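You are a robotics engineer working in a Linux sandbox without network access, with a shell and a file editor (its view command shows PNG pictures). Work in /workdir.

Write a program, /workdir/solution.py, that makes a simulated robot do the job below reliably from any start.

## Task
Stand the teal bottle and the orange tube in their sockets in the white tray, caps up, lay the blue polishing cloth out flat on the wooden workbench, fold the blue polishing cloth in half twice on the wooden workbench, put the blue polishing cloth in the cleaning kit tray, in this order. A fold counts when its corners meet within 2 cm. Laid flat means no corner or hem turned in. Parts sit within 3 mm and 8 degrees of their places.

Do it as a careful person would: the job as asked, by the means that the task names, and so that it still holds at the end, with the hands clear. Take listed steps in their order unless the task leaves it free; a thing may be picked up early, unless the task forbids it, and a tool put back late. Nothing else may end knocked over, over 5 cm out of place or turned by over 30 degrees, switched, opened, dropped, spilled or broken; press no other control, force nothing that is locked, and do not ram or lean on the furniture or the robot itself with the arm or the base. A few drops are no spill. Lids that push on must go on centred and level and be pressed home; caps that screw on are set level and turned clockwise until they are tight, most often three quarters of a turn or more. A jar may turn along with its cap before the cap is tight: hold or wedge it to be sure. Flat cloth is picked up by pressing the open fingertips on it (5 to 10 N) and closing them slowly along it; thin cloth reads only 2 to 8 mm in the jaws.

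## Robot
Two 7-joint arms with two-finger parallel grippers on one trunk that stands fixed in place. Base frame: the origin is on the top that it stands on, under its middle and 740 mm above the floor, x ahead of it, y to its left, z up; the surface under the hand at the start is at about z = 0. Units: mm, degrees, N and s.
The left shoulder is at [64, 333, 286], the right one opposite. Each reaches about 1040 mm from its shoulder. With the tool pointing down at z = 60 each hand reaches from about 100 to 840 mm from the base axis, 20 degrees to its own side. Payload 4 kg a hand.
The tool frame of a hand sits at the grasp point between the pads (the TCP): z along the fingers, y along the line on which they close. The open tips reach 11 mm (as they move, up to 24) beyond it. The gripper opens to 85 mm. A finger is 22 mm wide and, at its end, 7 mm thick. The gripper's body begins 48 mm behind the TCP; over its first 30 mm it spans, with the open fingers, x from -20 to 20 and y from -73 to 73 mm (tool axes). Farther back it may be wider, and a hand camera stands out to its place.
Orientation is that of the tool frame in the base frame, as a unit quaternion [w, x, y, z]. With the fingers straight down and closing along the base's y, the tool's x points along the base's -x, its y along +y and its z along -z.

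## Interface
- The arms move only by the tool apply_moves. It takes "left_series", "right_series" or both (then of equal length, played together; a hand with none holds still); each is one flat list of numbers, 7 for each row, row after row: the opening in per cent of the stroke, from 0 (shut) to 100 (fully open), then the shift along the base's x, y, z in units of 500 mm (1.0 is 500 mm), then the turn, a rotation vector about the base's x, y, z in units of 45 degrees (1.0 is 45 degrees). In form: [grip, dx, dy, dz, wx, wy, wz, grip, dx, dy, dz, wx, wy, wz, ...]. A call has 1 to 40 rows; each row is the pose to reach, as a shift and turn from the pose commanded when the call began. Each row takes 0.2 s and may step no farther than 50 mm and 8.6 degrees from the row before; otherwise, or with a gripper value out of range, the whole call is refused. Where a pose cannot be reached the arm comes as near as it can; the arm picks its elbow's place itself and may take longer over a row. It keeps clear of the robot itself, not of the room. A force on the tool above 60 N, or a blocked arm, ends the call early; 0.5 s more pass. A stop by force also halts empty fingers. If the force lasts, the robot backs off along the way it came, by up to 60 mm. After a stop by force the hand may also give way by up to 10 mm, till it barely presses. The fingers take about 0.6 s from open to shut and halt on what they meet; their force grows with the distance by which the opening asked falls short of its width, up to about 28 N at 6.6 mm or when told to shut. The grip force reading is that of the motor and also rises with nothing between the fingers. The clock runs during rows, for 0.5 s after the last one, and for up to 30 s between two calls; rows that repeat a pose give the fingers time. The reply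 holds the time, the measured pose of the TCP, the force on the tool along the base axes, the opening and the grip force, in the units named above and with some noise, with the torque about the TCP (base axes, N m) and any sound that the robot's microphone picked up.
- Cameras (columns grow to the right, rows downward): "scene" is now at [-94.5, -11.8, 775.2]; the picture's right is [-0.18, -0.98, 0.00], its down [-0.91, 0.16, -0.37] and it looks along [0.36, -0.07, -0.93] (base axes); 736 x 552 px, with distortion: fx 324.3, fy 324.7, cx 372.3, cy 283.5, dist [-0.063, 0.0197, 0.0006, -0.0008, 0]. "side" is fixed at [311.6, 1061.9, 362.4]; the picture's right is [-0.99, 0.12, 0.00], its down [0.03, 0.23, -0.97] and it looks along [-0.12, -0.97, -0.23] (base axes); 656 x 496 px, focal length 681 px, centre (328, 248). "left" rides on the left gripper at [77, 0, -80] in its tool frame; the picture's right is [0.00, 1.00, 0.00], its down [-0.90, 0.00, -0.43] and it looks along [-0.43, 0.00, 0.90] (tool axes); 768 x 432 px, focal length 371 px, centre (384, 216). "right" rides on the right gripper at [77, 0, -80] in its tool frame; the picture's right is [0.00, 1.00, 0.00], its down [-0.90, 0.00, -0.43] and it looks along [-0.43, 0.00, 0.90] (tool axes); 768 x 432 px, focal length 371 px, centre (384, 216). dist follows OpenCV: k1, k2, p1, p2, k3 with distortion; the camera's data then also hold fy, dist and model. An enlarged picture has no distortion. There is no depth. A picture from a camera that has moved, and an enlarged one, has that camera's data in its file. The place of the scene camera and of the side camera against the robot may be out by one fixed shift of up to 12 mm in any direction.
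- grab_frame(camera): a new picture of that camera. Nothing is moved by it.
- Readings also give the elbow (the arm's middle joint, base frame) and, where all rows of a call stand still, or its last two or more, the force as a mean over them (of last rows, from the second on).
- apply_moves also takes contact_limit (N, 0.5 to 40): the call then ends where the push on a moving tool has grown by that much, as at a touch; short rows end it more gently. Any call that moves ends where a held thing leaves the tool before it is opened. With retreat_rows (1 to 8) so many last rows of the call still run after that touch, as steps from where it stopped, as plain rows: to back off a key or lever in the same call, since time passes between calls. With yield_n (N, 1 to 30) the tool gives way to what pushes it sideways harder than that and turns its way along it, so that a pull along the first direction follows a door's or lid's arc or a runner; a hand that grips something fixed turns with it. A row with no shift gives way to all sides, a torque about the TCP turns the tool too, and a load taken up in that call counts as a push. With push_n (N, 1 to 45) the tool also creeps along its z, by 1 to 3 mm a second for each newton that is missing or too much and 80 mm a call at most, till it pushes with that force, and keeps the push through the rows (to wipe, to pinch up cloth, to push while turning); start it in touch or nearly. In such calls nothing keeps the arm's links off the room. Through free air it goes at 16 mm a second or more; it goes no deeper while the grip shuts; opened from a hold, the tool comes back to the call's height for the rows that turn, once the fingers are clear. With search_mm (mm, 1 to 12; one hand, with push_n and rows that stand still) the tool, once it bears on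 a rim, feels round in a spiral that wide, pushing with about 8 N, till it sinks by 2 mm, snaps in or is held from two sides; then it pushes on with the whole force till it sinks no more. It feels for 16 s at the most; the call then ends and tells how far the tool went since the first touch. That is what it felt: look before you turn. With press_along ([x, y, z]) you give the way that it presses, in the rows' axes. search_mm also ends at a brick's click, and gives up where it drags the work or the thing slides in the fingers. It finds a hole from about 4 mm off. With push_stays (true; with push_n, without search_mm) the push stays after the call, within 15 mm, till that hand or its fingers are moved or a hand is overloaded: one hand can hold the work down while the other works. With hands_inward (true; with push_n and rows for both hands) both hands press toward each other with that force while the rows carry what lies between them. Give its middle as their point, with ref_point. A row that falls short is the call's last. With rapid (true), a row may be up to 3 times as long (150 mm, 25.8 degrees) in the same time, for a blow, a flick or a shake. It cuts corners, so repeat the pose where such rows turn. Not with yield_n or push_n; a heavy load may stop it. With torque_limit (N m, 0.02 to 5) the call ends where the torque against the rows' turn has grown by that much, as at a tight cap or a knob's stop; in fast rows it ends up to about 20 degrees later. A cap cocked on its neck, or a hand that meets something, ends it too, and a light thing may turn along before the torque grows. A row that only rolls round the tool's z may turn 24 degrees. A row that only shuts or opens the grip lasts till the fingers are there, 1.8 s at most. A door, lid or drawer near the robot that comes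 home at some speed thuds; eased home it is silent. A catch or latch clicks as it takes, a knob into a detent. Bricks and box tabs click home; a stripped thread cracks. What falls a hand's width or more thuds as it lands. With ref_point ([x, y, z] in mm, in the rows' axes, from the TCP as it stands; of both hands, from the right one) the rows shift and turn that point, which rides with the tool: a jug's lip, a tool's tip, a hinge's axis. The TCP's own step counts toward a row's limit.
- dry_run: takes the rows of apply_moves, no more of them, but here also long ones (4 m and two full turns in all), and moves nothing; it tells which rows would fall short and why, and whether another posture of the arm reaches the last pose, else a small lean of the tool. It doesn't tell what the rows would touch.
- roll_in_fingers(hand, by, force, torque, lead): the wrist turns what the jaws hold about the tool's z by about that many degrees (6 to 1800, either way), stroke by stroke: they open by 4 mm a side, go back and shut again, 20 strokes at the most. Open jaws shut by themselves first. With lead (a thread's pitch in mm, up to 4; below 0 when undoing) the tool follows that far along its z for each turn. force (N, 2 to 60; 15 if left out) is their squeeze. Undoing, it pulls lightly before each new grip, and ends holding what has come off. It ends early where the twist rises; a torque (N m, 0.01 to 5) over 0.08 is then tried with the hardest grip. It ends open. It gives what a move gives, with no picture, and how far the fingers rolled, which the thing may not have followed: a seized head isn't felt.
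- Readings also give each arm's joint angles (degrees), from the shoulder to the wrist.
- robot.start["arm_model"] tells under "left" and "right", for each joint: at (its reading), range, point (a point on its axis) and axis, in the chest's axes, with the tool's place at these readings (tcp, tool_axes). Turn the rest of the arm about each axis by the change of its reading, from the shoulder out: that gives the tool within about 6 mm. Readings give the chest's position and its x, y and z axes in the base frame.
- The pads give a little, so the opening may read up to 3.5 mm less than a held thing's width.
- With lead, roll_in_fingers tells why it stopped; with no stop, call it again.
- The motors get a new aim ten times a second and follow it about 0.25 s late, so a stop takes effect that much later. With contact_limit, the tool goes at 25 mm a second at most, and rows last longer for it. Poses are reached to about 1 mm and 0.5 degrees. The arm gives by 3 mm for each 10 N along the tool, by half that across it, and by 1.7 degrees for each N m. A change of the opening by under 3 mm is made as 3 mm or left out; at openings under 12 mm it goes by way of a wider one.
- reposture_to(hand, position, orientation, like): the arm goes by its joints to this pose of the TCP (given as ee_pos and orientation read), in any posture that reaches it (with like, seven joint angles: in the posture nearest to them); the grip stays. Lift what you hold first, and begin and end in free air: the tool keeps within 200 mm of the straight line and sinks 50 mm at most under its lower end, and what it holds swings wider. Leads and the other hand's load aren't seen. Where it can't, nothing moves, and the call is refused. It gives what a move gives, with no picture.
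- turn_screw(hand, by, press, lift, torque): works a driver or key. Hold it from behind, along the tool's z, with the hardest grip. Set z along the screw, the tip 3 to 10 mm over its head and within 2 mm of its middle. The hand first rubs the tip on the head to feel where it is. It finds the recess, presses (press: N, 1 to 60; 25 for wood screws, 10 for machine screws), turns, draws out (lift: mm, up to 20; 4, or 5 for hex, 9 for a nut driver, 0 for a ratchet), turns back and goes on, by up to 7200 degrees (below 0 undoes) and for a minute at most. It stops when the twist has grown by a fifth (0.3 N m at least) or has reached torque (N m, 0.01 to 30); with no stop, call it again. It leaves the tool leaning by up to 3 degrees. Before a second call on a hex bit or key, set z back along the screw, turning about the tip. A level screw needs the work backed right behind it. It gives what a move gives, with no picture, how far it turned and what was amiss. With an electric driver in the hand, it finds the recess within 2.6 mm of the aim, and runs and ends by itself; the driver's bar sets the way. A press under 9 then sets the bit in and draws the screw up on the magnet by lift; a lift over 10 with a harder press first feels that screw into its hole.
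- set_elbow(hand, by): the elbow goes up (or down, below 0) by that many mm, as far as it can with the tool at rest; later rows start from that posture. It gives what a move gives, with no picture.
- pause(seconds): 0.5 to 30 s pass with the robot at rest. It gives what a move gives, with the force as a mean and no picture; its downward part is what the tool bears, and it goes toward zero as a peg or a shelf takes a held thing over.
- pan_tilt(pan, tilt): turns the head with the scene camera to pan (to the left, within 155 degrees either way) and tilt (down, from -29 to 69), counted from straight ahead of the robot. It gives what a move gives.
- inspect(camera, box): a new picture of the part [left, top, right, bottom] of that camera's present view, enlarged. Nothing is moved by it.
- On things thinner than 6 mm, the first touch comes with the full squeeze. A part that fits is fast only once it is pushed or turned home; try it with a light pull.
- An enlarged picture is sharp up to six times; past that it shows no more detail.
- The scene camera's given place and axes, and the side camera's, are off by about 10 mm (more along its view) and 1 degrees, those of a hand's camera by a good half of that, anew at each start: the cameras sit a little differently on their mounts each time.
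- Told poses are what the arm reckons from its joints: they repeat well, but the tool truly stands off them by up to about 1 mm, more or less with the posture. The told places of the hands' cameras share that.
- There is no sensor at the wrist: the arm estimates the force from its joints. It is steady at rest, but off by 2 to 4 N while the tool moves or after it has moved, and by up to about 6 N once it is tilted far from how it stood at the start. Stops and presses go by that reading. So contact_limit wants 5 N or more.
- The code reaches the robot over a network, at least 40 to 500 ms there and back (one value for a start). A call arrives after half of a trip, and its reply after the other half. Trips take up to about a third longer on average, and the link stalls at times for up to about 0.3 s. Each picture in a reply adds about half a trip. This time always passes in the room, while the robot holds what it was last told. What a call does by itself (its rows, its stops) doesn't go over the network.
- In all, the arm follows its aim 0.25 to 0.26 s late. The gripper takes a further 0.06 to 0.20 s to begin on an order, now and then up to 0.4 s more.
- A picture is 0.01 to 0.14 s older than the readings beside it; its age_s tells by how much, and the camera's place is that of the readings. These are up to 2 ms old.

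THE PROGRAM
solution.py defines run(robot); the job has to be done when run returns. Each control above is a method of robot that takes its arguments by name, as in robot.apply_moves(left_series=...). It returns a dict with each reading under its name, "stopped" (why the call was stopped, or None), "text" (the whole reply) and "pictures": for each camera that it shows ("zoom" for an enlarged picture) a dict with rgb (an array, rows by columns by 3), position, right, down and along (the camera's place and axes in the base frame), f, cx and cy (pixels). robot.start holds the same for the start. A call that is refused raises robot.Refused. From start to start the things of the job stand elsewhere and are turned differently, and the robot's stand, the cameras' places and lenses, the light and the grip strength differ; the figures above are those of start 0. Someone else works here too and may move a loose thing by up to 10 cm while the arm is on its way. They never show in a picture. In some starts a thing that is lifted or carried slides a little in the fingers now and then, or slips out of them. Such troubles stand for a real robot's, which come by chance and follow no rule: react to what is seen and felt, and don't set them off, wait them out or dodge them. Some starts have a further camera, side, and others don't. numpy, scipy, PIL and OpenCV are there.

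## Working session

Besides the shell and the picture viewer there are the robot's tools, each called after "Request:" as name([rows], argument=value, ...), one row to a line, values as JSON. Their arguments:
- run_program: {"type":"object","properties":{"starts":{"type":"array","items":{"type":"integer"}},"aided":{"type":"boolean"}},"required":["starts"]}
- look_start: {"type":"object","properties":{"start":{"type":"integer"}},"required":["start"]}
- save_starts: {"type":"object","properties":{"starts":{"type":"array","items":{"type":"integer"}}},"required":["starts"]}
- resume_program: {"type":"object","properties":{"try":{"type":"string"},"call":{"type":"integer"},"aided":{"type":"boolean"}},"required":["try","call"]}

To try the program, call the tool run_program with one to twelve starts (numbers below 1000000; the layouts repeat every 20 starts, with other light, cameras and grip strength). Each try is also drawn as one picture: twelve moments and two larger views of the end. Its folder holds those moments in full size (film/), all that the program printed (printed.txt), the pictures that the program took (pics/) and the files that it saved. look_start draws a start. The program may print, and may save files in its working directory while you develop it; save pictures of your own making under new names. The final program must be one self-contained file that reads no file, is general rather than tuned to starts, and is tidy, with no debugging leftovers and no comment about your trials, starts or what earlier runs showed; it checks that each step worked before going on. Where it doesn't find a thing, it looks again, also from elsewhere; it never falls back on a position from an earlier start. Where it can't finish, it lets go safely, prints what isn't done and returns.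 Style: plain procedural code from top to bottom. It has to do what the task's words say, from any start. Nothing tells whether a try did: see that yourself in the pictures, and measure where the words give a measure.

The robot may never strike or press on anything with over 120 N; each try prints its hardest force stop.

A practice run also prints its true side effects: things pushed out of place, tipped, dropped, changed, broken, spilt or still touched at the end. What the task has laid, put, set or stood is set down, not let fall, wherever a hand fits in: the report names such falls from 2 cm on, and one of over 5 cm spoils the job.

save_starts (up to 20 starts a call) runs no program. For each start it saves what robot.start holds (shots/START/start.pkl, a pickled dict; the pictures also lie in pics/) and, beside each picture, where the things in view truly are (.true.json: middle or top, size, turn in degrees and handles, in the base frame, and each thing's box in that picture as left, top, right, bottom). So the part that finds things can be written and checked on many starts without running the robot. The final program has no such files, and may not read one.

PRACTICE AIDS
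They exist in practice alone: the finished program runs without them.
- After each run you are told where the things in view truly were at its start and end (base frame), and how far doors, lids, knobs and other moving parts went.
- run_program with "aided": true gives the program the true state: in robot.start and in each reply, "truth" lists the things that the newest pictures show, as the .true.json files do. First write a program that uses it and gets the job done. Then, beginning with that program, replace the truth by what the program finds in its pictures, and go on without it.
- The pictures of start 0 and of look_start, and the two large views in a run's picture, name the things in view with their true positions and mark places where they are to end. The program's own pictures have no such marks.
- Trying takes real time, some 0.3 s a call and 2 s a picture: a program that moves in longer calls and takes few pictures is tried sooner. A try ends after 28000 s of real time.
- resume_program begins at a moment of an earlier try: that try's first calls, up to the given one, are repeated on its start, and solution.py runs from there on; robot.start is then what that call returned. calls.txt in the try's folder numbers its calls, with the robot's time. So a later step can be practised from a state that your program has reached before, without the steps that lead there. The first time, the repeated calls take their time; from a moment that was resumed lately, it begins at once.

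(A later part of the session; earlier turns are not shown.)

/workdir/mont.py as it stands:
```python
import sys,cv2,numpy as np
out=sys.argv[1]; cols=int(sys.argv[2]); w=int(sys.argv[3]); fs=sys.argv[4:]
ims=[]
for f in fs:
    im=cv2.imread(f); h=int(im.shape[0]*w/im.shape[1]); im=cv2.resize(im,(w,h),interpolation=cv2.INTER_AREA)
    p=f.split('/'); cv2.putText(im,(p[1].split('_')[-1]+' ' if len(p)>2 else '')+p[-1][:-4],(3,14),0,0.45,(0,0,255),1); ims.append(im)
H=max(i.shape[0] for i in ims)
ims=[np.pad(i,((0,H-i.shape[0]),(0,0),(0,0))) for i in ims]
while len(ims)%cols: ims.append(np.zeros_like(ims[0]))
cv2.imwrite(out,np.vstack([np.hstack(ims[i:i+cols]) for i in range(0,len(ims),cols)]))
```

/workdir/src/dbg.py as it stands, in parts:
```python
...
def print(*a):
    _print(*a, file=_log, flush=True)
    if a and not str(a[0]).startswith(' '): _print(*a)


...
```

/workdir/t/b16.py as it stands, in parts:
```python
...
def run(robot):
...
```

Request:
run_program(starts=[0,1,2,4,5,6,7,8,9,10,11,12], aided=true)

```text
start 0: the program ran to its end; ended at 114 s after 39 calls; force stops 0; side effects: none; picture: runs/032_start0/film.png
truly, at the start (base frame, mm): teal mist bottle middle [478.0, -210.0, 16.0], turned -84.0 degrees; orange swab tube middle [330.0, -205.0, 9.0], turned 0.0 degrees; blue polishing cloth middle [364.0, 90.0, 16.0], its own corners [[296.0, 162.0, 13.0], [351.0, 89.0, 1.0], [385.0, -76.0, 1.0], [431.0, 176.0, 1.0]], 36% lying open; wooden workbench top [339.0, -135.0, 0.0], turned 90.0 degrees; cleaning kit tray top [340.0, -353.0, 4.0], turned 90.0 degrees; cleaning kit tray middle [340.0, -385.0, 15.0], turned -90.0 degrees
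truly, at the end (base frame, mm): teal mist bottle middle [478.0, -210.0, 16.0], turned -84.0 degrees; orange swab tube middle [330.0, -205.0, 9.0], turned 0.0 degrees; blue polishing cloth middle [396.0, 77.0, 8.0], its own corners [[435.0, -15.0, 1.0], [442.0, -12.0, 1.0], [466.0, 3.0, 1.0], [429.0, 19.0, 1.0]], 25% lying open; wooden workbench top [339.0, -135.0, 0.0], turned 90.0 degrees; cleaning kit tray top [340.0, -353.0, 4.0], turned 90.0 degrees; cleaning kit tray middle [340.0, -385.0, 15.0], turned -90.0 degrees
V (0, (68, 10, 0, 1, False), ('H', 42, 2.5))
seen shear 2.9
flat 295 185 1 282 -103 6 564 -111 1 577 154 1 sides 284 288 282 265 shear 1.4
[2.7, 2.7]
fold1 [] along -7 0 lat -14 -5 = 16 5 z 1 1 1 2
held 2.7 moved -17 24 28 -19
hang2 [] along -7 -7 6 7 lat 10 2 -18 6 = 33 z 1 1 14 15
laid2 [] along -14 -11 5 19 lat 8 0 -23 15 = 40 z 1 1 1 1
fold2 [] along -14 -11 5 20 lat 7 1 -23 15 = 40 z 1 1 1 1
TROUBLE an arm has no way to its next pose

start 1: the program ran to its end; ended at 126 s after 52 calls; force stops 0; side effects: none; picture: runs/032_start1/film.png
truly, at the start (base frame, mm): teal mist bottle middle [441.0, -202.0, 16.0], turned -94.0 degrees; orange swab tube middle [330.0, -205.0, 9.0], turned 0.0 degrees; blue polishing cloth middle [364.0, 90.0, 16.0], its own corners [[296.0, 162.0, 13.0], [351.0, 89.0, 1.0], [385.0, -77.0, 1.0], [431.0, 175.0, 1.0]], 36% lying open; wooden workbench top [339.0, -135.0, 0.0], turned 90.0 degrees; cleaning kit tray top [340.0, -354.0, 4.0], turned 90.0 degrees; cleaning kit tray middle [340.0, -385.0, 15.0], turned -90.0 degrees
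truly, at the end (base frame, mm): teal mist bottle middle [441.0, -202.0, 16.0], turned -94.0 degrees; orange swab tube middle [317.0, -205.0, 9.0], turned -4.0 degrees; blue polishing cloth middle [325.0, -361.0, 14.0], its own corners [[416.0, -317.0, 5.0], [413.0, -313.0, 5.0], [407.0, -304.0, 7.0], [242.0, -267.0, 43.0]], 29% lying open; wooden workbench top [339.0, -135.0, 0.0], turned 90.0 degrees; cleaning kit tray top [340.0, -353.0, 4.0], turned 90.0 degrees; cleaning kit tray middle [340.0, -385.0, 15.0], turned -90.0 degrees; purple t-shirt middle [468.0, -718.0, 44.0], its own corners (two of the hem, then the upper outer ends) [[562.0, -710.0, 4.0], [458.0, -737.0, 2.0], [549.0, -589.0, 12.0], [537.0, -777.0, 1.0]], the middle of its top edge [358.0, -686.0, 4.0], 12% lying open
V (30, (68, 10, 15, 1, False), ('H', 42, 2.5))
seen shear 2.0
flat 294 187 2 283 -104 7 571 -111 1 572 159 1 sides 279 291 288 270 shear 1.4
[2.7, 2.4]
fold1 [] along -4 1 lat -12 -4 = 13 4 z 1 1 1 2
held 2.4 moved -20 34 36 -26
hang2 [] along -12 0 8 4 lat -13 7 5 1 = 32 z 2 14 22 18
laid2 [] along -7 -4 0 10 lat -17 3 -4 18 = 39 z 1 2 2 1
fold2 [] along -7 -4 0 10 lat -17 2 -4 19 = 39 z 1 2 2 1
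held 5.7
pinch3 [] along -4 3 7 -6 lat -3 -1 -10 14 = 35 z 17 20 30 10
hang3 [] along 31 33 41 -104 lat -20 -13 -4 36 = 151 z 136 138 146 1
tray2 [] along -47 -44 -38 129 lat 14 10 2 -26 = 185 z 5 5 7 43

start 2: the program ran to its end; ended at 98 s after 40 calls; force stops 0; side effects: none; picture: runs/032_start2/film.png
truly, at the start (base frame, mm): teal mist bottle middle [444.0, -187.0, 16.0], turned -95.0 degrees; orange swab tube middle [330.0, -205.0, 9.0], turned 0.0 degrees; blue polishing cloth middle [364.0, 90.0, 16.0], its own corners [[296.0, 162.0, 13.0], [351.0, 89.0, 1.0], [385.0, -76.0, 1.0], [431.0, 176.0, 1.0]], 36% lying open; wooden workbench top [339.0, -135.0, 0.0], turned 90.0 degrees; cleaning kit tray top [340.0, -353.0, 4.0], turned 90.0 degrees; cleaning kit tray middle [340.0, -385.0, 15.0], turned -90.0 degrees
truly, at the end (base frame, mm): teal mist bottle middle [444.0, -187.0, 16.0], turned -95.0 degrees; orange swab tube middle [330.0, -205.0, 9.0], turned 0.0 degrees; blue polishing cloth middle [404.0, 1.0, 10.0], its own corners [[459.0, 134.0, 1.0], [365.0, 7.0, 1.0], [386.0, 43.0, 2.0], [456.0, 16.0, 1.0]], 29% lying open; wooden workbench top [339.0, -135.0, 0.0], turned 90.0 degrees; cleaning kit tray top [340.0, -353.0, 4.0], turned 90.0 degrees; cleaning kit tray middle [340.0, -385.0, 15.0], turned -90.0 degrees
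V (0, (78, 12, 8, -1, False), ('H', 42, 2.5))
seen shear 2.9
flat 291 185 3 280 -103 7 568 -112 1 568 156 1 sides 279 288 288 268 shear 1.7
[2.4, 2.4]
fold1 [] along -3 2 lat -14 -8 = 15 8 z 1 1 1 2
held 8.9 moved 34 -34 -36 35
hang2 [] along -8 -8 -6 23 lat 51 -63 -15 27 = 176 z 1 1 3 32
laid2 [] along -84 45 6 33 lat 39 -51 -27 39 = 157 z 1 1 2 1
fold2 [] along -85 44 8 33 lat 41 -51 -30 40 = 158 z 1 1 2 1

start 4: the program ran to its end; ended at 148 s after 52 calls; force stops 0; side effects: none; picture: runs/032_start4/film.png
truly, at the start (base frame, mm): teal mist bottle middle [468.0, -188.0, 16.0], turned -97.0 degrees; orange swab tube middle [330.0, -205.0, 9.0], turned 0.0 degrees; blue polishing cloth middle [364.0, 90.0, 16.0], its own corners [[296.0, 162.0, 13.0], [351.0, 89.0, 1.0], [385.0, -76.0, 1.0], [431.0, 176.0, 1.0]], 36% lying open; wooden workbench top [339.0, -135.0, 0.0], turned 90.0 degrees; cleaning kit tray top [340.0, -353.0, 4.0], turned 90.0 degrees; cleaning kit tray middle [340.0, -385.0, 15.0], turned -90.0 degrees
truly, at the end (base frame, mm): teal mist bottle middle [468.0, -188.0, 16.0], turned -97.0 degrees; orange swab tube middle [293.0, -215.0, 9.0], turned -174.0 degrees; blue polishing cloth middle [306.0, -344.0, 18.0], its own corners [[410.0, -403.0, 5.0], [394.0, -377.0, 5.0], [223.0, -336.0, 16.0], [402.0, -395.0, 9.0]], 28% lying open; wooden workbench top [339.0, -135.0, 0.0], turned 90.0 degrees; cleaning kit tray top [340.0, -353.0, 4.0], turned 90.0 degrees; cleaning kit tray middle [340.0, -385.0, 15.0], turned -90.0 degrees; purple t-shirt middle [469.0, -717.0, 44.0], its own corners (two of the hem, then the upper outer ends) [[562.0, -709.0, 4.0], [458.0, -736.0, 2.0], [549.0, -589.0,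 12.0], [537.0, -777.0, 1.0]], the middle of its top edge [358.0, -686.0, 4.0], 12% lying open
V (30, (68, 10, 0, -1, False), ('H', 42, 2.5))
seen shear 2.1
flat 289 182 3 282 -111 6 565 -111 1 568 157 1 sides 280 293 283 268 shear 1.2
[2.9, 2.9]
fold1 [] along -5 0 lat -12 -1 = 13 1 z 1 1 1 2
held 2.9 moved 20 -31 -31 24
hang2 [] along -10 -2 5 6 lat 8 -7 1 -3 = 26 z 5 13 20 21
laid2 [] along -11 -1 11 1 lat 9 -8 3 -4 = 23 z 1 1 1 4
fold2 [] along -11 0 11 1 lat 9 -8 2 -4 = 23 z 1 1 1 4
held 2.9
pinch3 [] along -12 1 9 1 lat 6 -15 10 -1 = 31 z 13 1 10 29
hang3 [] along 22 14 -81 46 lat -35 -15 82 -31 = 171 z 129 121 26 153
tray2 [] along -54 -37 136 -46 lat 22 -3 -34 15 = 199 z 5 5 16 9

start 5: the program ran to its end; ended at 129 s after 51 calls; force stops 0; side effects: none; picture: runs/032_start5/film.png
truly, at the start (base frame, mm): teal mist bottle middle [422.0, -195.0, 16.0], turned -93.0 degrees; orange swab tube middle [330.0, -205.0, 9.0], turned 0.0 degrees; blue polishing cloth middle [364.0, 90.0, 16.0], its own corners [[296.0, 162.0, 13.0], [351.0, 89.0, 1.0], [385.0, -76.0, 1.0], [431.0, 176.0, 1.0]], 36% lying open; wooden workbench top [339.0, -135.0, 0.0], turned 90.0 degrees; cleaning kit tray top [340.0, -353.0, 4.0], turned 90.0 degrees; cleaning kit tray middle [340.0, -385.0, 15.0], turned -90.0 degrees
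truly, at the end (base frame, mm): teal mist bottle middle [422.0, -195.0, 16.0], turned -93.0 degrees; orange swab tube middle [333.0, -205.0, 9.0], turned 0.0 degrees; blue polishing cloth middle [268.0, -306.0, 20.0], its own corners [[235.0, -188.0, 5.0], [372.0, -309.0, 5.0], [381.0, -304.0, 5.0], [214.0, -194.0, 2.0]], 24% lying open; wooden workbench top [339.0, -135.0, 0.0], turned 90.0 degrees; cleaning kit tray top [340.0, -353.0, 4.0], turned 90.0 degrees; cleaning kit tray middle [340.0, -385.0, 15.0], turned -90.0 degrees; purple t-shirt middle [469.0, -717.0, 44.0], its own corners (two of the hem, then the upper outer ends) [[562.0, -709.0, 4.0], [458.0, -736.0, 2.0], [549.0, -589.0, 12.0], [537.0, -777.0, 1.0]], the middle of its top edge [358.0, -686.0, 4.0], 12% lying open
V (0, (68, 10, 15, 1, False), ('H', 58, 2.5))
seen shear 2.8
flat 289 182 2 281 -107 7 569 -113 1 568 158 1 sides 280 289 288 271 shear 1.4
[2.8, 2.8]
fold1 [] along -4 2 lat -11 -5 = 12 5 z 1 1 1 2
held 8.7 moved -30 31 34 -35
hang2 [] along -16 8 8 0 lat 9 -6 -6 3 = 29 z 1 24 25 16
laid2 [] along -20 9 8 2 lat 8 -7 -8 7 = 33 z 1 1 1 1
fold2 [] along -20 9 8 2 lat 8 -7 -8 7 = 33 z 1 1 1 2
held 11.2
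pinch3 [] along -3 0 -4 7 lat 8 -7 -5 4 = 18 z 1 11 12 2
hang3 [] along -62 56 59 -53 lat 62 -62 -62 62 = 177 z 1 119 122 10
tray2 [] along 61 -67 -76 82 lat -66 66 61 -61 = 200 z 5 5 5 2

start 6: the program ran to its end; ended at 99 s after 41 calls; force stops 0; side effects: none; picture: runs/032_start6/film.png
truly, at the start (base frame, mm): teal mist bottle middle [459.0, -197.0, 16.0], turned -87.0 degrees; orange swab tube middle [330.0, -205.0, 9.0], turned 0.0 degrees; blue polishing cloth middle [364.0, 90.0, 16.0], its own corners [[296.0, 162.0, 13.0], [351.0, 89.0, 1.0], [385.0, -76.0, 1.0], [431.0, 176.0, 1.0]], 36% lying open; wooden workbench top [339.0, -135.0, 0.0], turned 90.0 degrees; cleaning kit tray top [340.0, -353.0, 4.0], turned 90.0 degrees; cleaning kit tray middle [340.0, -385.0, 15.0], turned -90.0 degrees
truly, at the end (base frame, mm): teal mist bottle middle [459.0, -197.0, 16.0], turned -87.0 degrees; orange swab tube middle [330.0, -205.0, 9.0], turned 0.0 degrees; blue polishing cloth middle [404.0, 75.0, 7.0], its own corners [[466.0, -1.0, 1.0], [460.0, -2.0, 1.0], [470.0, 7.0, 1.0], [445.0, 52.0, 1.0]], 24% lying open; wooden workbench top [339.0, -135.0, 0.0], turned 90.0 degrees; cleaning kit tray top [340.0, -353.0, 4.0], turned 90.0 degrees; cleaning kit tray middle [340.0, -385.0, 15.0], turned -90.0 degrees
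V (30, (78, 12, 8, 1, False), ('H', 58, 2.5))
seen shear 2.0
flat 291 185 3 280 -107 6 563 -112 1 569 157 1 sides 279 292 283 269 shear 1.2
[2.3, 3.3]
fold1 [] along -4 4 lat -10 -2 = 11 4 z 1 1 1 2
held 2.6 moved -31 34 38 -37
hang2 [] along -11 -8 4 15 lat -3 6 -5 2 = 33 z 8 11 23 34
laid2 [] along -15 -16 -6 37 lat -6 0 -10 16 = 57 z 1 1 1 1
fold2 [] along -15 -16 -7 38 lat -6 0 -10 16 = 57 z 1 1 1 1

start 7: the program ran to its end; ended at 122 s after 53 calls; force stops 0; side effects: none; picture: runs/032_start7/film.png
truly, at the start (base frame, mm): teal mist bottle middle [467.0, -184.0, 16.0], turned -71.0 degrees; orange swab tube middle [330.0, -205.0, 9.0], turned 0.0 degrees; blue polishing cloth middle [364.0, 90.0, 16.0], its own corners [[296.0, 162.0, 13.0], [351.0, 89.0, 1.0], [385.0, -76.0, 1.0], [431.0, 176.0, 1.0]], 36% lying open; wooden workbench top [339.0, -135.0, 0.0], turned 90.0 degrees; cleaning kit tray top [340.0, -353.0, 4.0], turned 90.0 degrees; cleaning kit tray middle [340.0, -385.0, 15.0], turned -90.0 degrees
truly, at the end (base frame, mm): teal mist bottle middle [467.0, -184.0, 16.0], turned -71.0 degrees; orange swab tube middle [306.0, -218.0, 9.0], turned -179.0 degrees; blue polishing cloth middle [283.0, -307.0, 18.0], its own corners [[398.0, -407.0, 5.0], [289.0, -216.0, 9.0], [294.0, -218.0, 11.0], [382.0, -406.0, 8.0]], 32% lying open; wooden workbench top [339.0, -135.0, 0.0], turned 90.0 degrees; cleaning kit tray top [340.0, -353.0, 4.0], turned 90.0 degrees; cleaning kit tray middle [340.0, -385.0, 15.0], turned -90.0 degrees; purple t-shirt middle [469.0, -717.0, 44.0], its own corners (two of the hem, then the upper outer ends) [[562.0, -709.0, 4.0], [458.0, -736.0, 2.0], [549.0, -589.0, 12.0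], [537.0, -777.0, 1.0]], the middle of its top edge [358.0, -686.0, 4.0], 12% lying open
V (0, (68, 10, 0, -1, True), ('H', 42, 2.5))
seen shear 2.8
flat 294 190 4 278 -98 7 562 -112 1 571 157 1 sides 279 288 284 269 shear 1.6
[2.7, 2.3]
fold1 [] along -4 0 lat -12 -6 = 13 6 z 1 1 1 2
held 2.7 moved 22 -29 -34 27
hang2 [] along -16 6 6 3 lat -1 6 0 -5 = 27 z 1 23 23 20
laid2 [] along -20 10 11 -1 lat 8 -2 -5 0 = 33 z 1 1 1 3
fold2 [] along -20 9 11 -1 lat 8 -2 -5 0 = 34 z 1 1 1 3
held 2.3
pinch3 [] along -15 7 10 -2 lat -1 1 -1 1 = 25 z 2 4 1 11
hang3 [] along 35 -46 -47 57 lat -74 80 80 -84 = 222 z 117 36 35 139
tray2 [] along -55 49 44 -39 lat 97 -97 -95 95 = 220 z 5 9 11 8

start 8: the program ran to its end; ended at 121 s after 53 calls; force stops 0; side effects: none; picture: runs/032_start8/film.png
truly, at the start (base frame, mm): teal mist bottle middle [463.0, -199.0, 16.0], turned -87.0 degrees; orange swab tube middle [330.0, -205.0, 9.0], turned 0.0 degrees; blue polishing cloth middle [364.0, 90.0, 16.0], its own corners [[296.0, 162.0, 13.0], [351.0, 89.0, 1.0], [385.0, -76.0, 1.0], [431.0, 176.0, 1.0]], 36% lying open; wooden workbench top [339.0, -135.0, 0.0], turned 90.0 degrees; cleaning kit tray top [340.0, -353.0, 4.0], turned 90.0 degrees; cleaning kit tray middle [340.0, -385.0, 15.0], turned -90.0 degrees
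truly, at the end (base frame, mm): teal mist bottle middle [463.0, -199.0, 16.0], turned -87.0 degrees; orange swab tube middle [330.0, -205.0, 9.0], turned 0.0 degrees; blue polishing cloth middle [333.0, -372.0, 12.0], its own corners [[407.0, -297.0, 10.0], [405.0, -326.0, 9.0], [402.0, -334.0, 5.0], [397.0, -315.0, 16.0]], 25% lying open; wooden workbench top [339.0, -135.0, 0.0], turned 90.0 degrees; cleaning kit tray top [340.0, -353.0, 4.0], turned 90.0 degrees; cleaning kit tray middle [340.0, -385.0, 15.0], turned -90.0 degrees; purple t-shirt middle [469.0, -717.0, 44.0], its own corners (two of the hem, then the upper outer ends) [[562.0, -709.0, 4.0], [458.0, -736.0, 2.0], [549.0, -589.0, 12.0], [537.0, -777.0, 1.0]], the middle of its top edge [358.0, -686.0, 4.0], 12% lying open
V (30, (68, 10, 15, -1, True), ('F', 42, 2.5))
seen shear 1.7
flat 290 175 1 284 -115 7 569 -113 2 572 152 1 sides 283 290 285 265 shear 0.9
[2.4, 2.4]
fold1 [] along -6 -1 lat -14 -4 = 15 4 z 1 1 1 2
held 2.4 moved 24 -30 -33 27
hang2 [] along -16 3 7 5 lat -2 9 5 -12 = 36 z 1 20 24 22
laid2 [] along -21 10 13 -3 lat 1 3 8 -12 = 35 z 1 7 3 4
fold2 [] along -21 9 13 -2 lat 0 3 8 -12 = 35 z 1 6 3 4
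held 7.3
pinch3 [] along -24 14 16 -7 lat 1 5 4 -10 = 47 z 29 12 5 25
hang3 [] along 8 -6 -14 12 lat 21 -15 -12 6 = 43 z 143 128 120 147
tray2 [] along -20 8 16 -4 lat 7 1 -3 -5 = 38 z 10 9 5 16

start 9: the program ran to its end; ended at 130 s after 52 calls; force stops 0; side effects: none; picture: runs/032_start9/film.png
truly, at the start (base frame, mm): teal mist bottle middle [476.0, -201.0, 16.0], turned -79.0 degrees; orange swab tube middle [330.0, -205.0, 9.0], turned 0.0 degrees; blue polishing cloth middle [364.0, 90.0, 16.0], its own corners [[296.0, 162.0, 13.0], [351.0, 89.0, 1.0], [385.0, -76.0, 1.0], [431.0, 176.0, 1.0]], 36% lying open; wooden workbench top [339.0, -135.0, 0.0], turned 90.0 degrees; cleaning kit tray top [340.0, -353.0, 4.0], turned 90.0 degrees; cleaning kit tray middle [340.0, -385.0, 15.0], turned -90.0 degrees
truly, at the end (base frame, mm): teal mist bottle middle [476.0, -201.0, 16.0], turned -79.0 degrees; orange swab tube middle [280.0, -225.0, 9.0], turned 54.0 degrees; blue polishing cloth middle [263.0, -264.0, 24.0], its own corners [[233.0, -137.0, 1.0], [287.0, -182.0, 1.0], [372.0, -399.0, 5.0], [286.0, -198.0, 22.0]], 31% lying open; wooden workbench top [339.0, -135.0, 0.0], turned 90.0 degrees; cleaning kit tray top [340.0, -353.0, 4.0], turned 90.0 degrees; cleaning kit tray middle [340.0, -385.0, 15.0], turned -90.0 degrees; purple t-shirt middle [469.0, -717.0, 44.0], its own corners (two of the hem, then the upper outer ends) [[562.0, -709.0, 4.0], [458.0, -736.0, 2.0], [549.0, -589.0, 12.0], [537.0, -777.0, 1.0]], the middle of its top edge [358.0, -686.0, 4.0], 12% lying open
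V (0, (78, 12, 8, 1, True), ('F', 42, 2.5))
seen shear 2.5
flat 290 185 3 277 -104 7 562 -114 1 572 156 1 sides 283 289 285 270 shear 1.4
[2.9, 2.9]
fold1 [] along -2 -1 lat -12 -5 = 12 5 z 1 1 1 2
held 3.5 moved -31 34 38 -37
hang2 [] along -11 -5 1 14 lat 0 7 -4 -3 = 28 z 8 14 20 33
laid2 [] along -8 -11 -9 28 lat -2 9 2 -8 = 42 z 2 1 2 1
fold2 [] along -8 -11 -9 28 lat -2 9 2 -8 = 42 z 2 1 2 1
held 9.6
pinch3 [] along -7 -9 -6 22 lat 1 0 -7 6 = 36 z 14 17 23 3
hang3 [] along -39 -39 92 -14 lat 99 43 -160 17 = 296 z 1 1 132 26
tray2 [] along 86 46 -162 30 lat 70 12 -93 11 = 297 z 1 1 5 22

start 10: the program ran to its end; ended at 104 s after 41 calls; force stops 0; side effects: none; picture: runs/032_start10/film.png
truly, at the start (base frame, mm): teal mist bottle middle [461.0, -196.0, 16.0], turned -100.0 degrees; orange swab tube middle [330.0, -205.0, 9.0], turned 0.0 degrees; blue polishing cloth middle [364.0, 90.0, 16.0], its own corners [[296.0, 162.0, 13.0], [351.0, 89.0, 1.0], [385.0, -76.0, 1.0], [431.0, 176.0, 1.0]], 36% lying open; wooden workbench top [339.0, -135.0, 0.0], turned 90.0 degrees; cleaning kit tray top [340.0, -353.0, 4.0], turned 90.0 degrees; cleaning kit tray middle [340.0, -385.0, 15.0], turned -90.0 degrees
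truly, at the end (base frame, mm): teal mist bottle middle [461.0, -196.0, 16.0], turned -100.0 degrees; orange swab tube middle [330.0, -205.0, 9.0], turned 0.0 degrees; blue polishing cloth middle [400.0, 73.0, 7.0], its own corners [[437.0, -21.0, 1.0], [441.0, -13.0, 1.0], [457.0, 1.0, 1.0], [444.0, 8.0, 1.0]], 24% lying open; wooden workbench top [339.0, -135.0, 0.0], turned 90.0 degrees; cleaning kit tray top [340.0, -353.0, 4.0], turned 90.0 degrees; cleaning kit tray middle [340.0, -385.0, 15.0], turned -90.0 degrees
V (30, (68, 10, 0, 1, True), ('H', 42, 2.5))
seen shear 2.2
flat 293 188 2 280 -104 6 563 -112 1 571 156 1 sides 280 292 283 268 shear 1.5
[2.4, 2.4]
fold1 [] along -4 0 lat -14 -2 = 15 2 z 1 1 1 2
held 2.4 moved -15 25 26 -20
hang2 [] along -7 -6 8 5 lat 12 4 -17 1 = 36 z 1 2 16 13
laid2 [] along -15 -7 7 14 lat 7 4 -12 1 = 30 z 1 1 1 1
fold2 [] along -15 -7 8 14 lat 7 3 -12 1 = 30 z 1 1 1 1
TROUBLE an arm has no way to its next pose

start 11: the program ran to its end; ended at 130 s after 52 calls; force stops 0; side effects: none; picture: runs/032_start11/film.png
truly, at the start (base frame, mm): teal mist bottle middle [469.0, -191.0, 16.0], turned -111.0 degrees; orange swab tube middle [330.0, -205.0, 9.0], turned 0.0 degrees; blue polishing cloth middle [364.0, 90.0, 16.0], its own corners [[296.0, 162.0, 13.0], [351.0, 89.0, 1.0], [385.0, -76.0, 1.0], [431.0, 176.0, 1.0]], 36% lying open; wooden workbench top [339.0, -135.0, 0.0], turned 90.0 degrees; cleaning kit tray top [340.0, -353.0, 4.0], turned 90.0 degrees; cleaning kit tray middle [340.0, -385.0, 15.0], turned -90.0 degrees
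truly, at the end (base frame, mm): teal mist bottle middle [469.0, -191.0, 16.0], turned -111.0 degrees; orange swab tube middle [330.0, -205.0, 9.0], turned 0.0 degrees; blue polishing cloth middle [332.0, -358.0, 12.0], its own corners [[413.0, -407.0, 5.0], [393.0, -420.0, 11.0], [390.0, -421.0, 8.0], [407.0, -404.0, 10.0]], 24% lying open; wooden workbench top [339.0, -135.0, 0.0], turned 90.0 degrees; cleaning kit tray top [340.0, -353.0, 4.0], turned 90.0 degrees; cleaning kit tray middle [340.0, -385.0, 15.0], turned -90.0 degrees; purple t-shirt middle [469.0, -717.0, 44.0], its own corners (two of the hem, then the upper outer ends) [[562.0, -709.0, 4.0], [458.0, -736.0, 2.0], [549.0, -589.0, 12.0], [537.0, -777.0, 1.0]], the middle of its top edge [358.0, -686.0, 4.0], 12% lying open
V (0, (68, 10, 15, -1, True), ('S', 52, 2.5))
seen shear 2.5
flat 290 183 4 281 -107 8 566 -112 1 569 156 1 sides 280 290 285 268 shear 1.5
[2.8, 2.8]
fold1 [] along -5 -1 lat -14 -3 = 15 3 z 1 1 1 2
held 3.2 moved 32 -33 -35 35
hang2 [] along -17 9 9 0 lat -4 11 9 -16 = 32 z 4 30 30 21
laid2 [] along -19 13 10 -3 lat 0 8 7 -14 = 33 z 1 5 5 5
fold2 [] along -19 13 9 -3 lat 0 8 6 -14 = 33 z 1 4 4 5
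held 3.6
pinch3 [] along -9 8 8 -7 lat -11 9 8 -6 = 32 z 2 20 10 13
hang3 [] along -8 7 -1 2 lat 13 -12 -11 9 = 31 z 178 193 185 188
tray2 [] along -12 8 11 -6 lat -6 7 8 -9 = 27 z 5 11 8 10

start 12: the program ran to its end; ended at 138 s after 53 calls; force stops 0; side effects: none; picture: runs/032_start12/film.png
truly, at the start (base frame, mm): teal mist bottle middle [436.0, -203.0, 16.0], turned -101.0 degrees; orange swab tube middle [330.0, -205.0, 9.0], turned 0.0 degrees; blue polishing cloth middle [364.0, 90.0, 16.0], its own corners [[296.0, 162.0, 13.0], [351.0, 89.0, 1.0], [385.0, -76.0, 1.0], [431.0, 176.0, 1.0]], 36% lying open; wooden workbench top [339.0, -135.0, 0.0], turned 90.0 degrees; cleaning kit tray top [340.0, -353.0, 4.0], turned 90.0 degrees
truly, at the end (base frame, mm): teal mist bottle middle [436.0, -203.0, 16.0], turned -101.0 degrees; orange swab tube middle [330.0, -205.0, 9.0], turned 0.0 degrees; blue polishing cloth middle [339.0, -357.0, 10.0], its own corners [[407.0, -415.0, 7.0], [398.0, -402.0, 7.0], [381.0, -418.0, 26.0], [400.0, -414.0, 30.0]], 26% lying open; wooden workbench top [339.0, -135.0, 0.0], turned 90.0 degrees; cleaning kit tray top [340.0, -353.0, 4.0], turned 90.0 degrees; cleaning kit tray middle [340.0, -385.0, 15.0], turned -90.0 degrees; purple t-shirt middle [469.0, -717.0, 44.0], its own corners (two of the hem, then the upper outer ends) [[562.0, -709.0, 4.0], [458.0, -736.0, 2.0], [549.0, -589.0, 12.0], [537.0, -777.0, 1.0]], the middle of its top edge [358.0, -686.0, 4.0], 12% lying open
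V (30, (78, 12, 8, -1, True), ('S', 52, 2.5))
seen shear 1.8
flat 288 180 4 281 -112 6 567 -112 1 566 157 1 sides 279 292 286 269 shear 1.0
[2.4, 2.4]
fold1 [] along -5 1 lat -11 -1 = 12 1 z 1 1 1 2
held 3.5 moved 30 -32 -34 35
hang2 [] along -11 -6 5 11 lat 4 -4 7 -7 = 25 z 10 15 26 32
laid2 [] along -12 -7 11 8 lat 1 -6 11 -7 = 25 z 1 1 4 4
fold2 [] along -12 -8 11 8 lat 1 -6 12 -7 = 26 z 1 1 4 4
held 2.9
pinch3 [] along -5 -6 9 1 lat -7 -8 10 5 = 34 z 3 3 16 34
hang3 [] along -10 -10 2 19 lat 7 9 -14 -2 = 35 z 178 178 190 207
tray2 [] along -10 -2 16 -3 lat 3 -10 5 2 = 32 z 7 7 26 30
```

```bash
cd /workdir
python3 - <<'E'
import glob,subprocess
fs=[]
for k in (4,7,11,12):
    F=sorted(glob.glob(f'/workdir/runs/032_start{k}/pics/*.png')); F=[f for f in F if '000_' not in f]
    fs+=F[-8:]
subprocess.run(['python3','mont.py','v/a.png','4','480']+fs[:8]+fs[16:])
E
```

```text
(no output)
```

View /workdir/v/a.png

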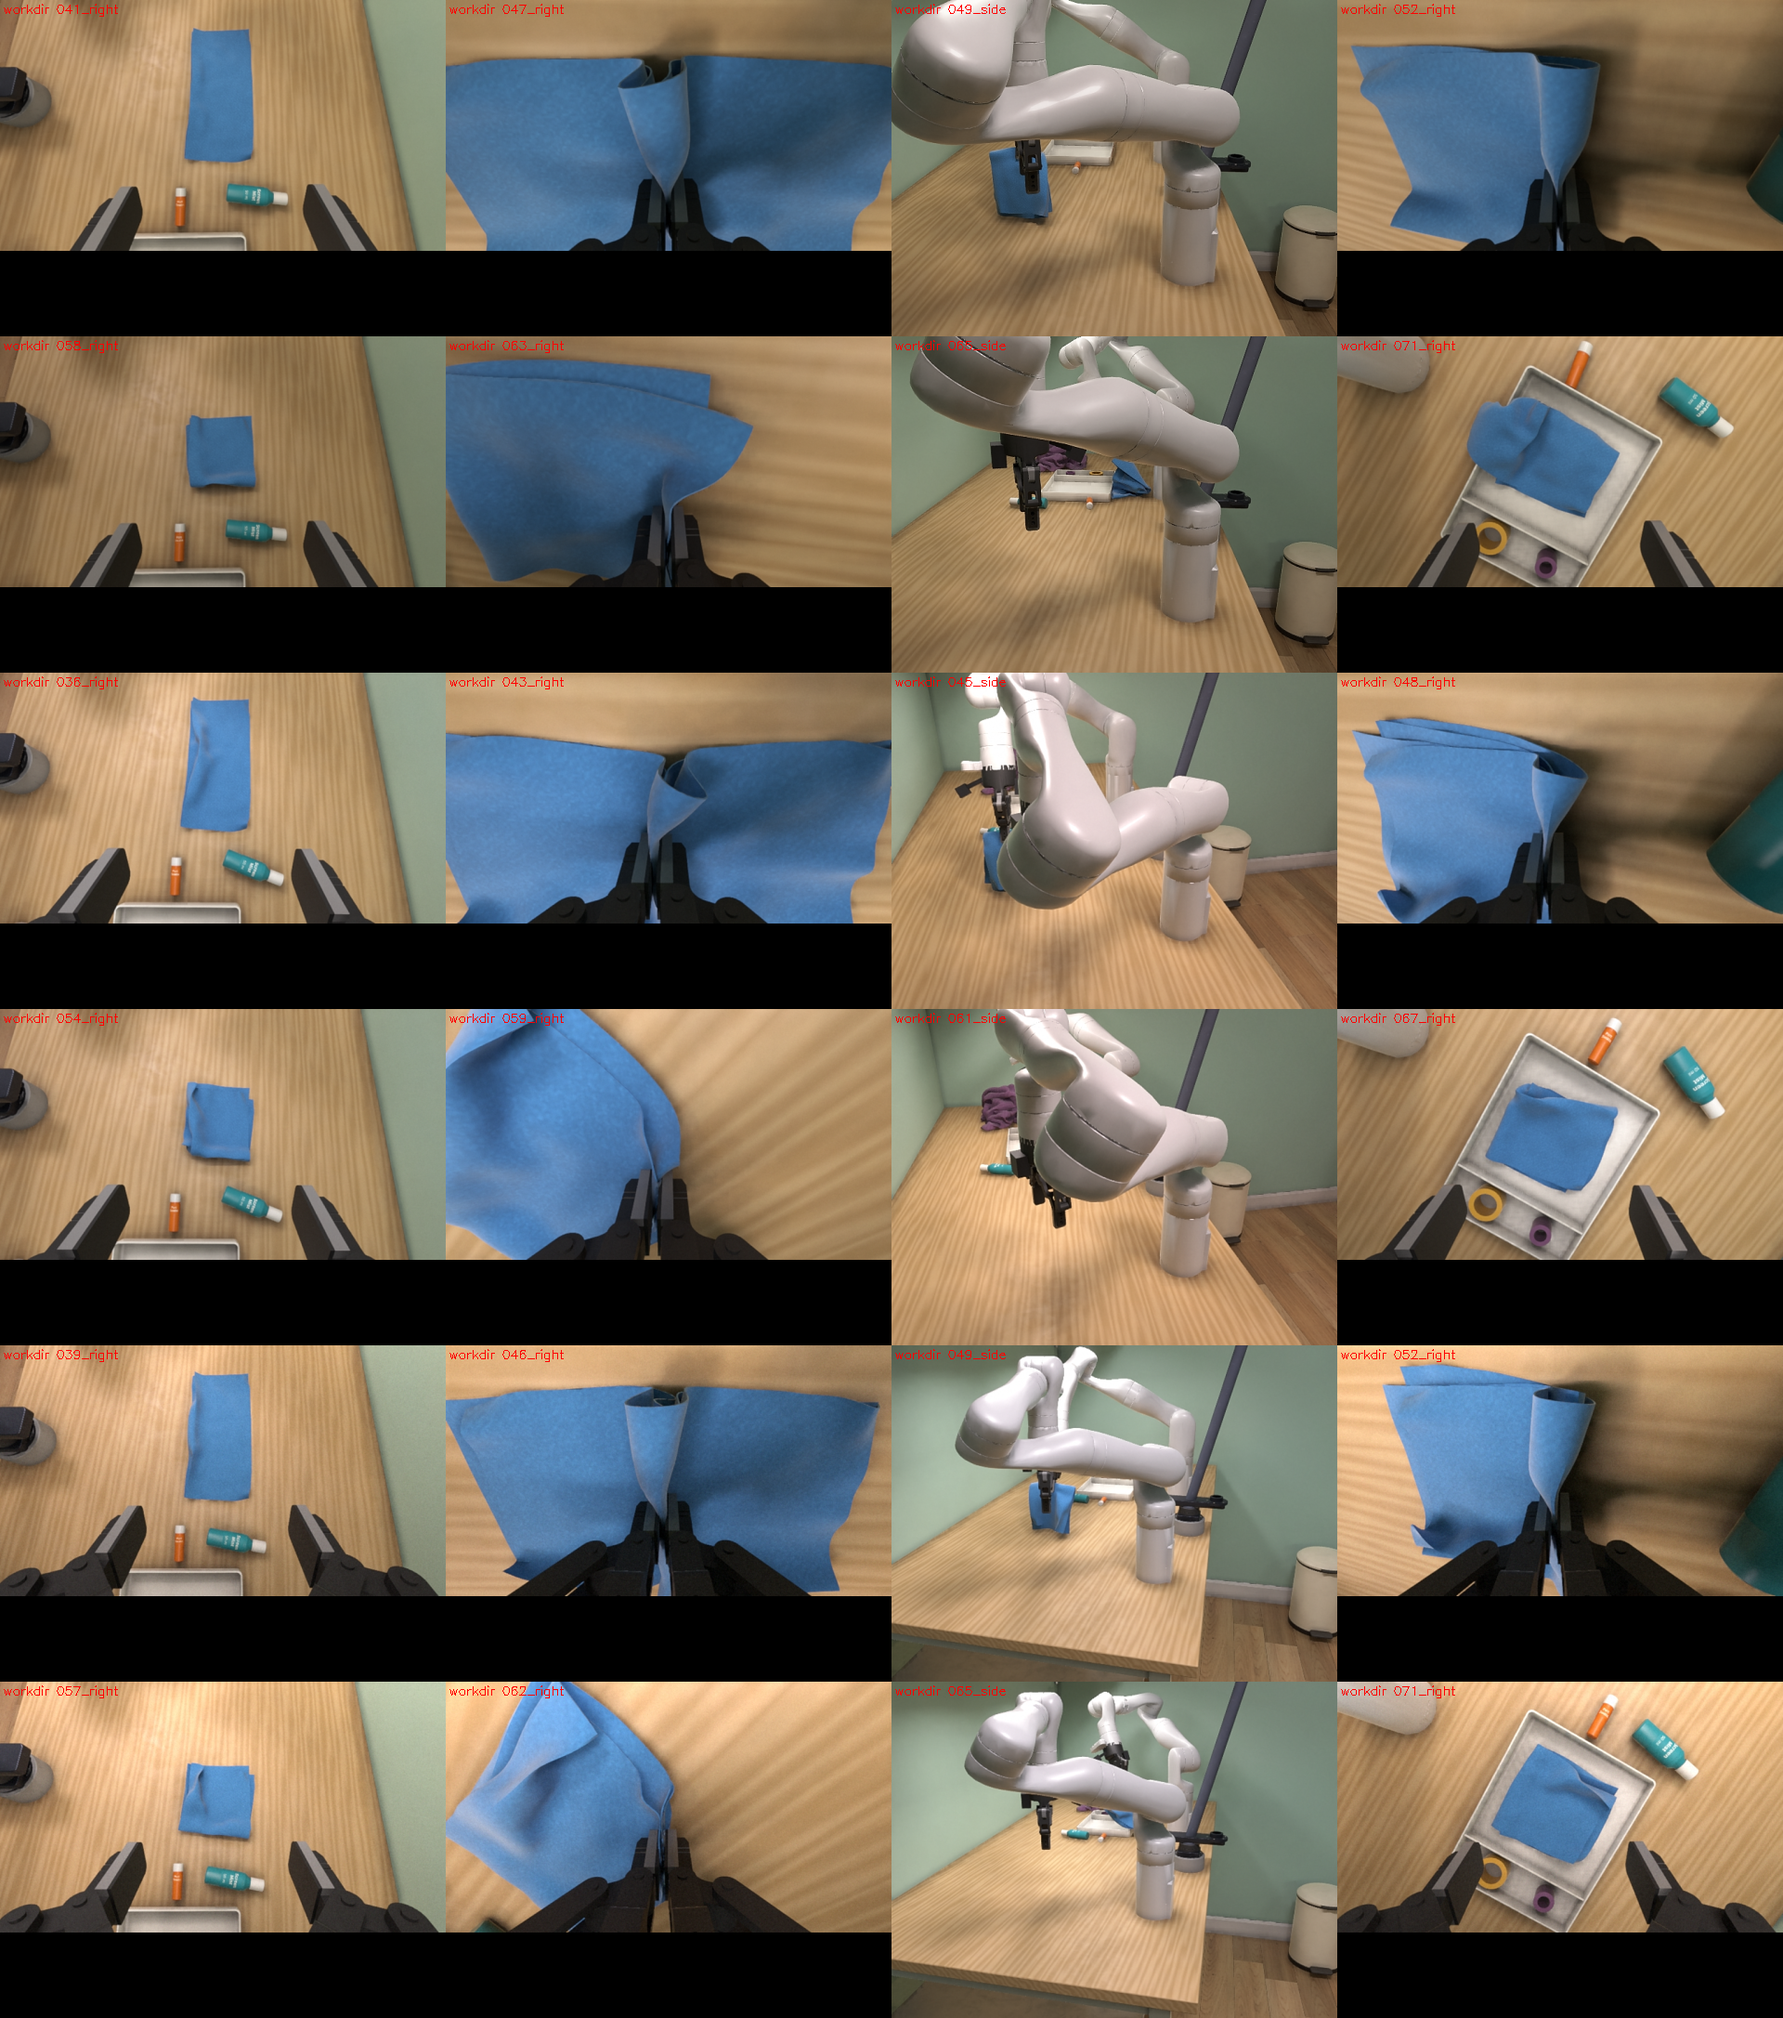

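```bash
cd /workdir; for d in runs/028_*; do echo $d; grep -v '^ ' $d/printed.txt | grep -v -E '^flat|^\[' | cut -c1-130; done; for d in runs/026_*; do echo $d; grep -v '^ ' $d/printed.txt | grep -v -E '^flat|^\[' | cut -c1-130; done | head -60
```

```text
runs/028_start0
V ('R', 48, 8, 30, 28)
fold1 [] along 5 7 lat -11 -6 = 16 10 z 27 7 12 16
R held 3.1 9.2 apart 90 moved -25 16 22 -24 z 27 29 14 17
hang 34 -10 -7 z 26 292 279 19
half 32 -53 0 at 338 -40 z 1 115 99 1
shift 0 0
laid2 [] along 13 14 14 -40 lat 21 -5 -6 -11 = 79 z 1 58 42 1
fold2 [] along 23 -6 7 -23 lat 29 -9 -8 -12 = 62 z 1 27 22 1
runs/028_start1
V ('R', 42, 8, 30, 26)
fold1 [] along 8 6 lat -13 -5 = 15 9 z 6 8 12 3
R held 8.9 4.1 apart 85 moved -19 18 19 -18 z 7 9 6 3
hang 29 -7 4 z 1 277 277 5
half 36 -5 0 at 398 -110 z 1 95 96 1
shift -6 5
laid2 [] along -3 11 10 -18 lat 24 -3 -10 -10 = 52 z 1 37 38 1
fold2 [] along 8 0 -2 -6 lat 23 -4 -9 -10 = 36 z 1 13 11 1
runs/028_start2
V ('L', 52, 8, 30, 28)
fold1 [] along 4 6 lat -11 -5 = 13 8 z 9 9 12 4
L held 2.4 8.9 apart 93 moved 21 -27 -27 -21 z 17 9 12 6
hang 68 -9 -15 z 282 20 5 191
half 87 39 0 at 388 158 z 100 1 1 21
shift -6 -2
laid2 [] along -1 -1 -51 52 lat -14 -67 13 67 = 144 z 44 1 1 9
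fold2 [] along -32 10 -40 62 lat -8 -69 11 65 = 144 z 15 1 1 10
runs/028_start4
V ('R', 54, 8, 36, 30)
fold1 [] along 14 7 lat -7 -5 = 20 9 z 23 9 11 11
R held 6.5 10.1 apart 91 moved -25 23 24 -26 z 24 44 12 11
hang 31 -16 -9 z 28 307 278 19
half 38 -11 0 at 318 -70 z 1 131 98 1
shift 0 -2
laid2 [] along -12 18 15 -22 lat 22 4 -10 -16 = 91 z 1 80 48 1
fold2 [] along 8 -8 4 -2 lat 20 4 -8 -17 = 38 z 1 11 8 1
runs/026_start0
V ((40, 8, 15, 30), ('R', 44, 8, 20, 30), ('M', 50, 80, 11))
laid1 [1.7, 2.4] along 28 39 lat 6 -3 = 29 40 z 4 10 1 1
fold1 [] along 13 22 lat 5 1 = 23 28 z 19 19 1 1
R held 3.7 2.7 moved -19 16 15 -19 z 19 22 19 1
laid2 [2.7, 2.7] along 17 -14 -16 14 lat -7 12 4 -10 = 49 z 12 34 31 1
fold2 [] along -2 12 -5 -5 lat -3 4 2 -3 = 23 z 2 15 18 1
TROUBLE slip
runs/026_start1
V ((46, 8, 15, 30), ('R', 50, 8, 20, 30), ('M', 50, 80, 11))
laid1 [1.9, 2.4] along 42 37 lat 2 -1 = 42 38 z 3 8 1 1
fold1 [] along 40 47 lat 1 2 = 40 47 z 6 4 1 1
R held 2.7 3.2 moved -29 28 7 -26 z 7 1 1 1
TROUBLE slip
runs/026_start2
V ((44, -4, 8, 30), ('R', 56, 8, 20, 30), ('O', 42, 70, 8))
laid1 [1.9, 1.7] along 42 47 lat -4 -9 = 42 49 z 2 9 1 1
fold1 [] along 43 44 lat -5 -6 = 44 49 z 3 22 1 1
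R held 3.1 3.1 moved -31 12 11 -32 z 4 33 22 1
TROUBLE slip
runs/026_start4
V (None, ('R', 48, 8, 20, 30), ('K', 50, 80, 11))
fold1 [] along 4 6 lat -13 -6 = 14 9 z 8 9 12 4
R held 4.0 4.0 moved -22 16 20 -22 z 8 40 15 4
laid2 [3.6, 4.0] along 18 -6 -16 5 lat 11 -16 1 4 = 58 z 4 49 26 1
fold2 [] along 4 20 -15 -9 lat 8 -2 -7 1 = 42 z 2 1 24 1
trayK [] along 28 50 -9 -69 lat 65 -12 -95 41 = 168 z 2 29 36 7
```

```bash
cd /workdir; python3 - <<'E'
import glob,subprocess
fs=[]
for d in sorted(glob.glob('/workdir/runs/028_start*'))[:12]:
    t=open(d+'/printed.txt').read()
    if '\nR held' in t and 'laid2' in t and len(fs)<12:
        F=sorted(glob.glob(d+'/pics/*right.png')); F=[f for f in F if '000_' not in f]
        fs+=F[2:6]; print(d)
subprocess.run(['python3','mont.py','v/a.png','4','480']+fs)
E
```

```text
/workdir/runs/028_start0
/workdir/runs/028_start1
/workdir/runs/028_start4
```

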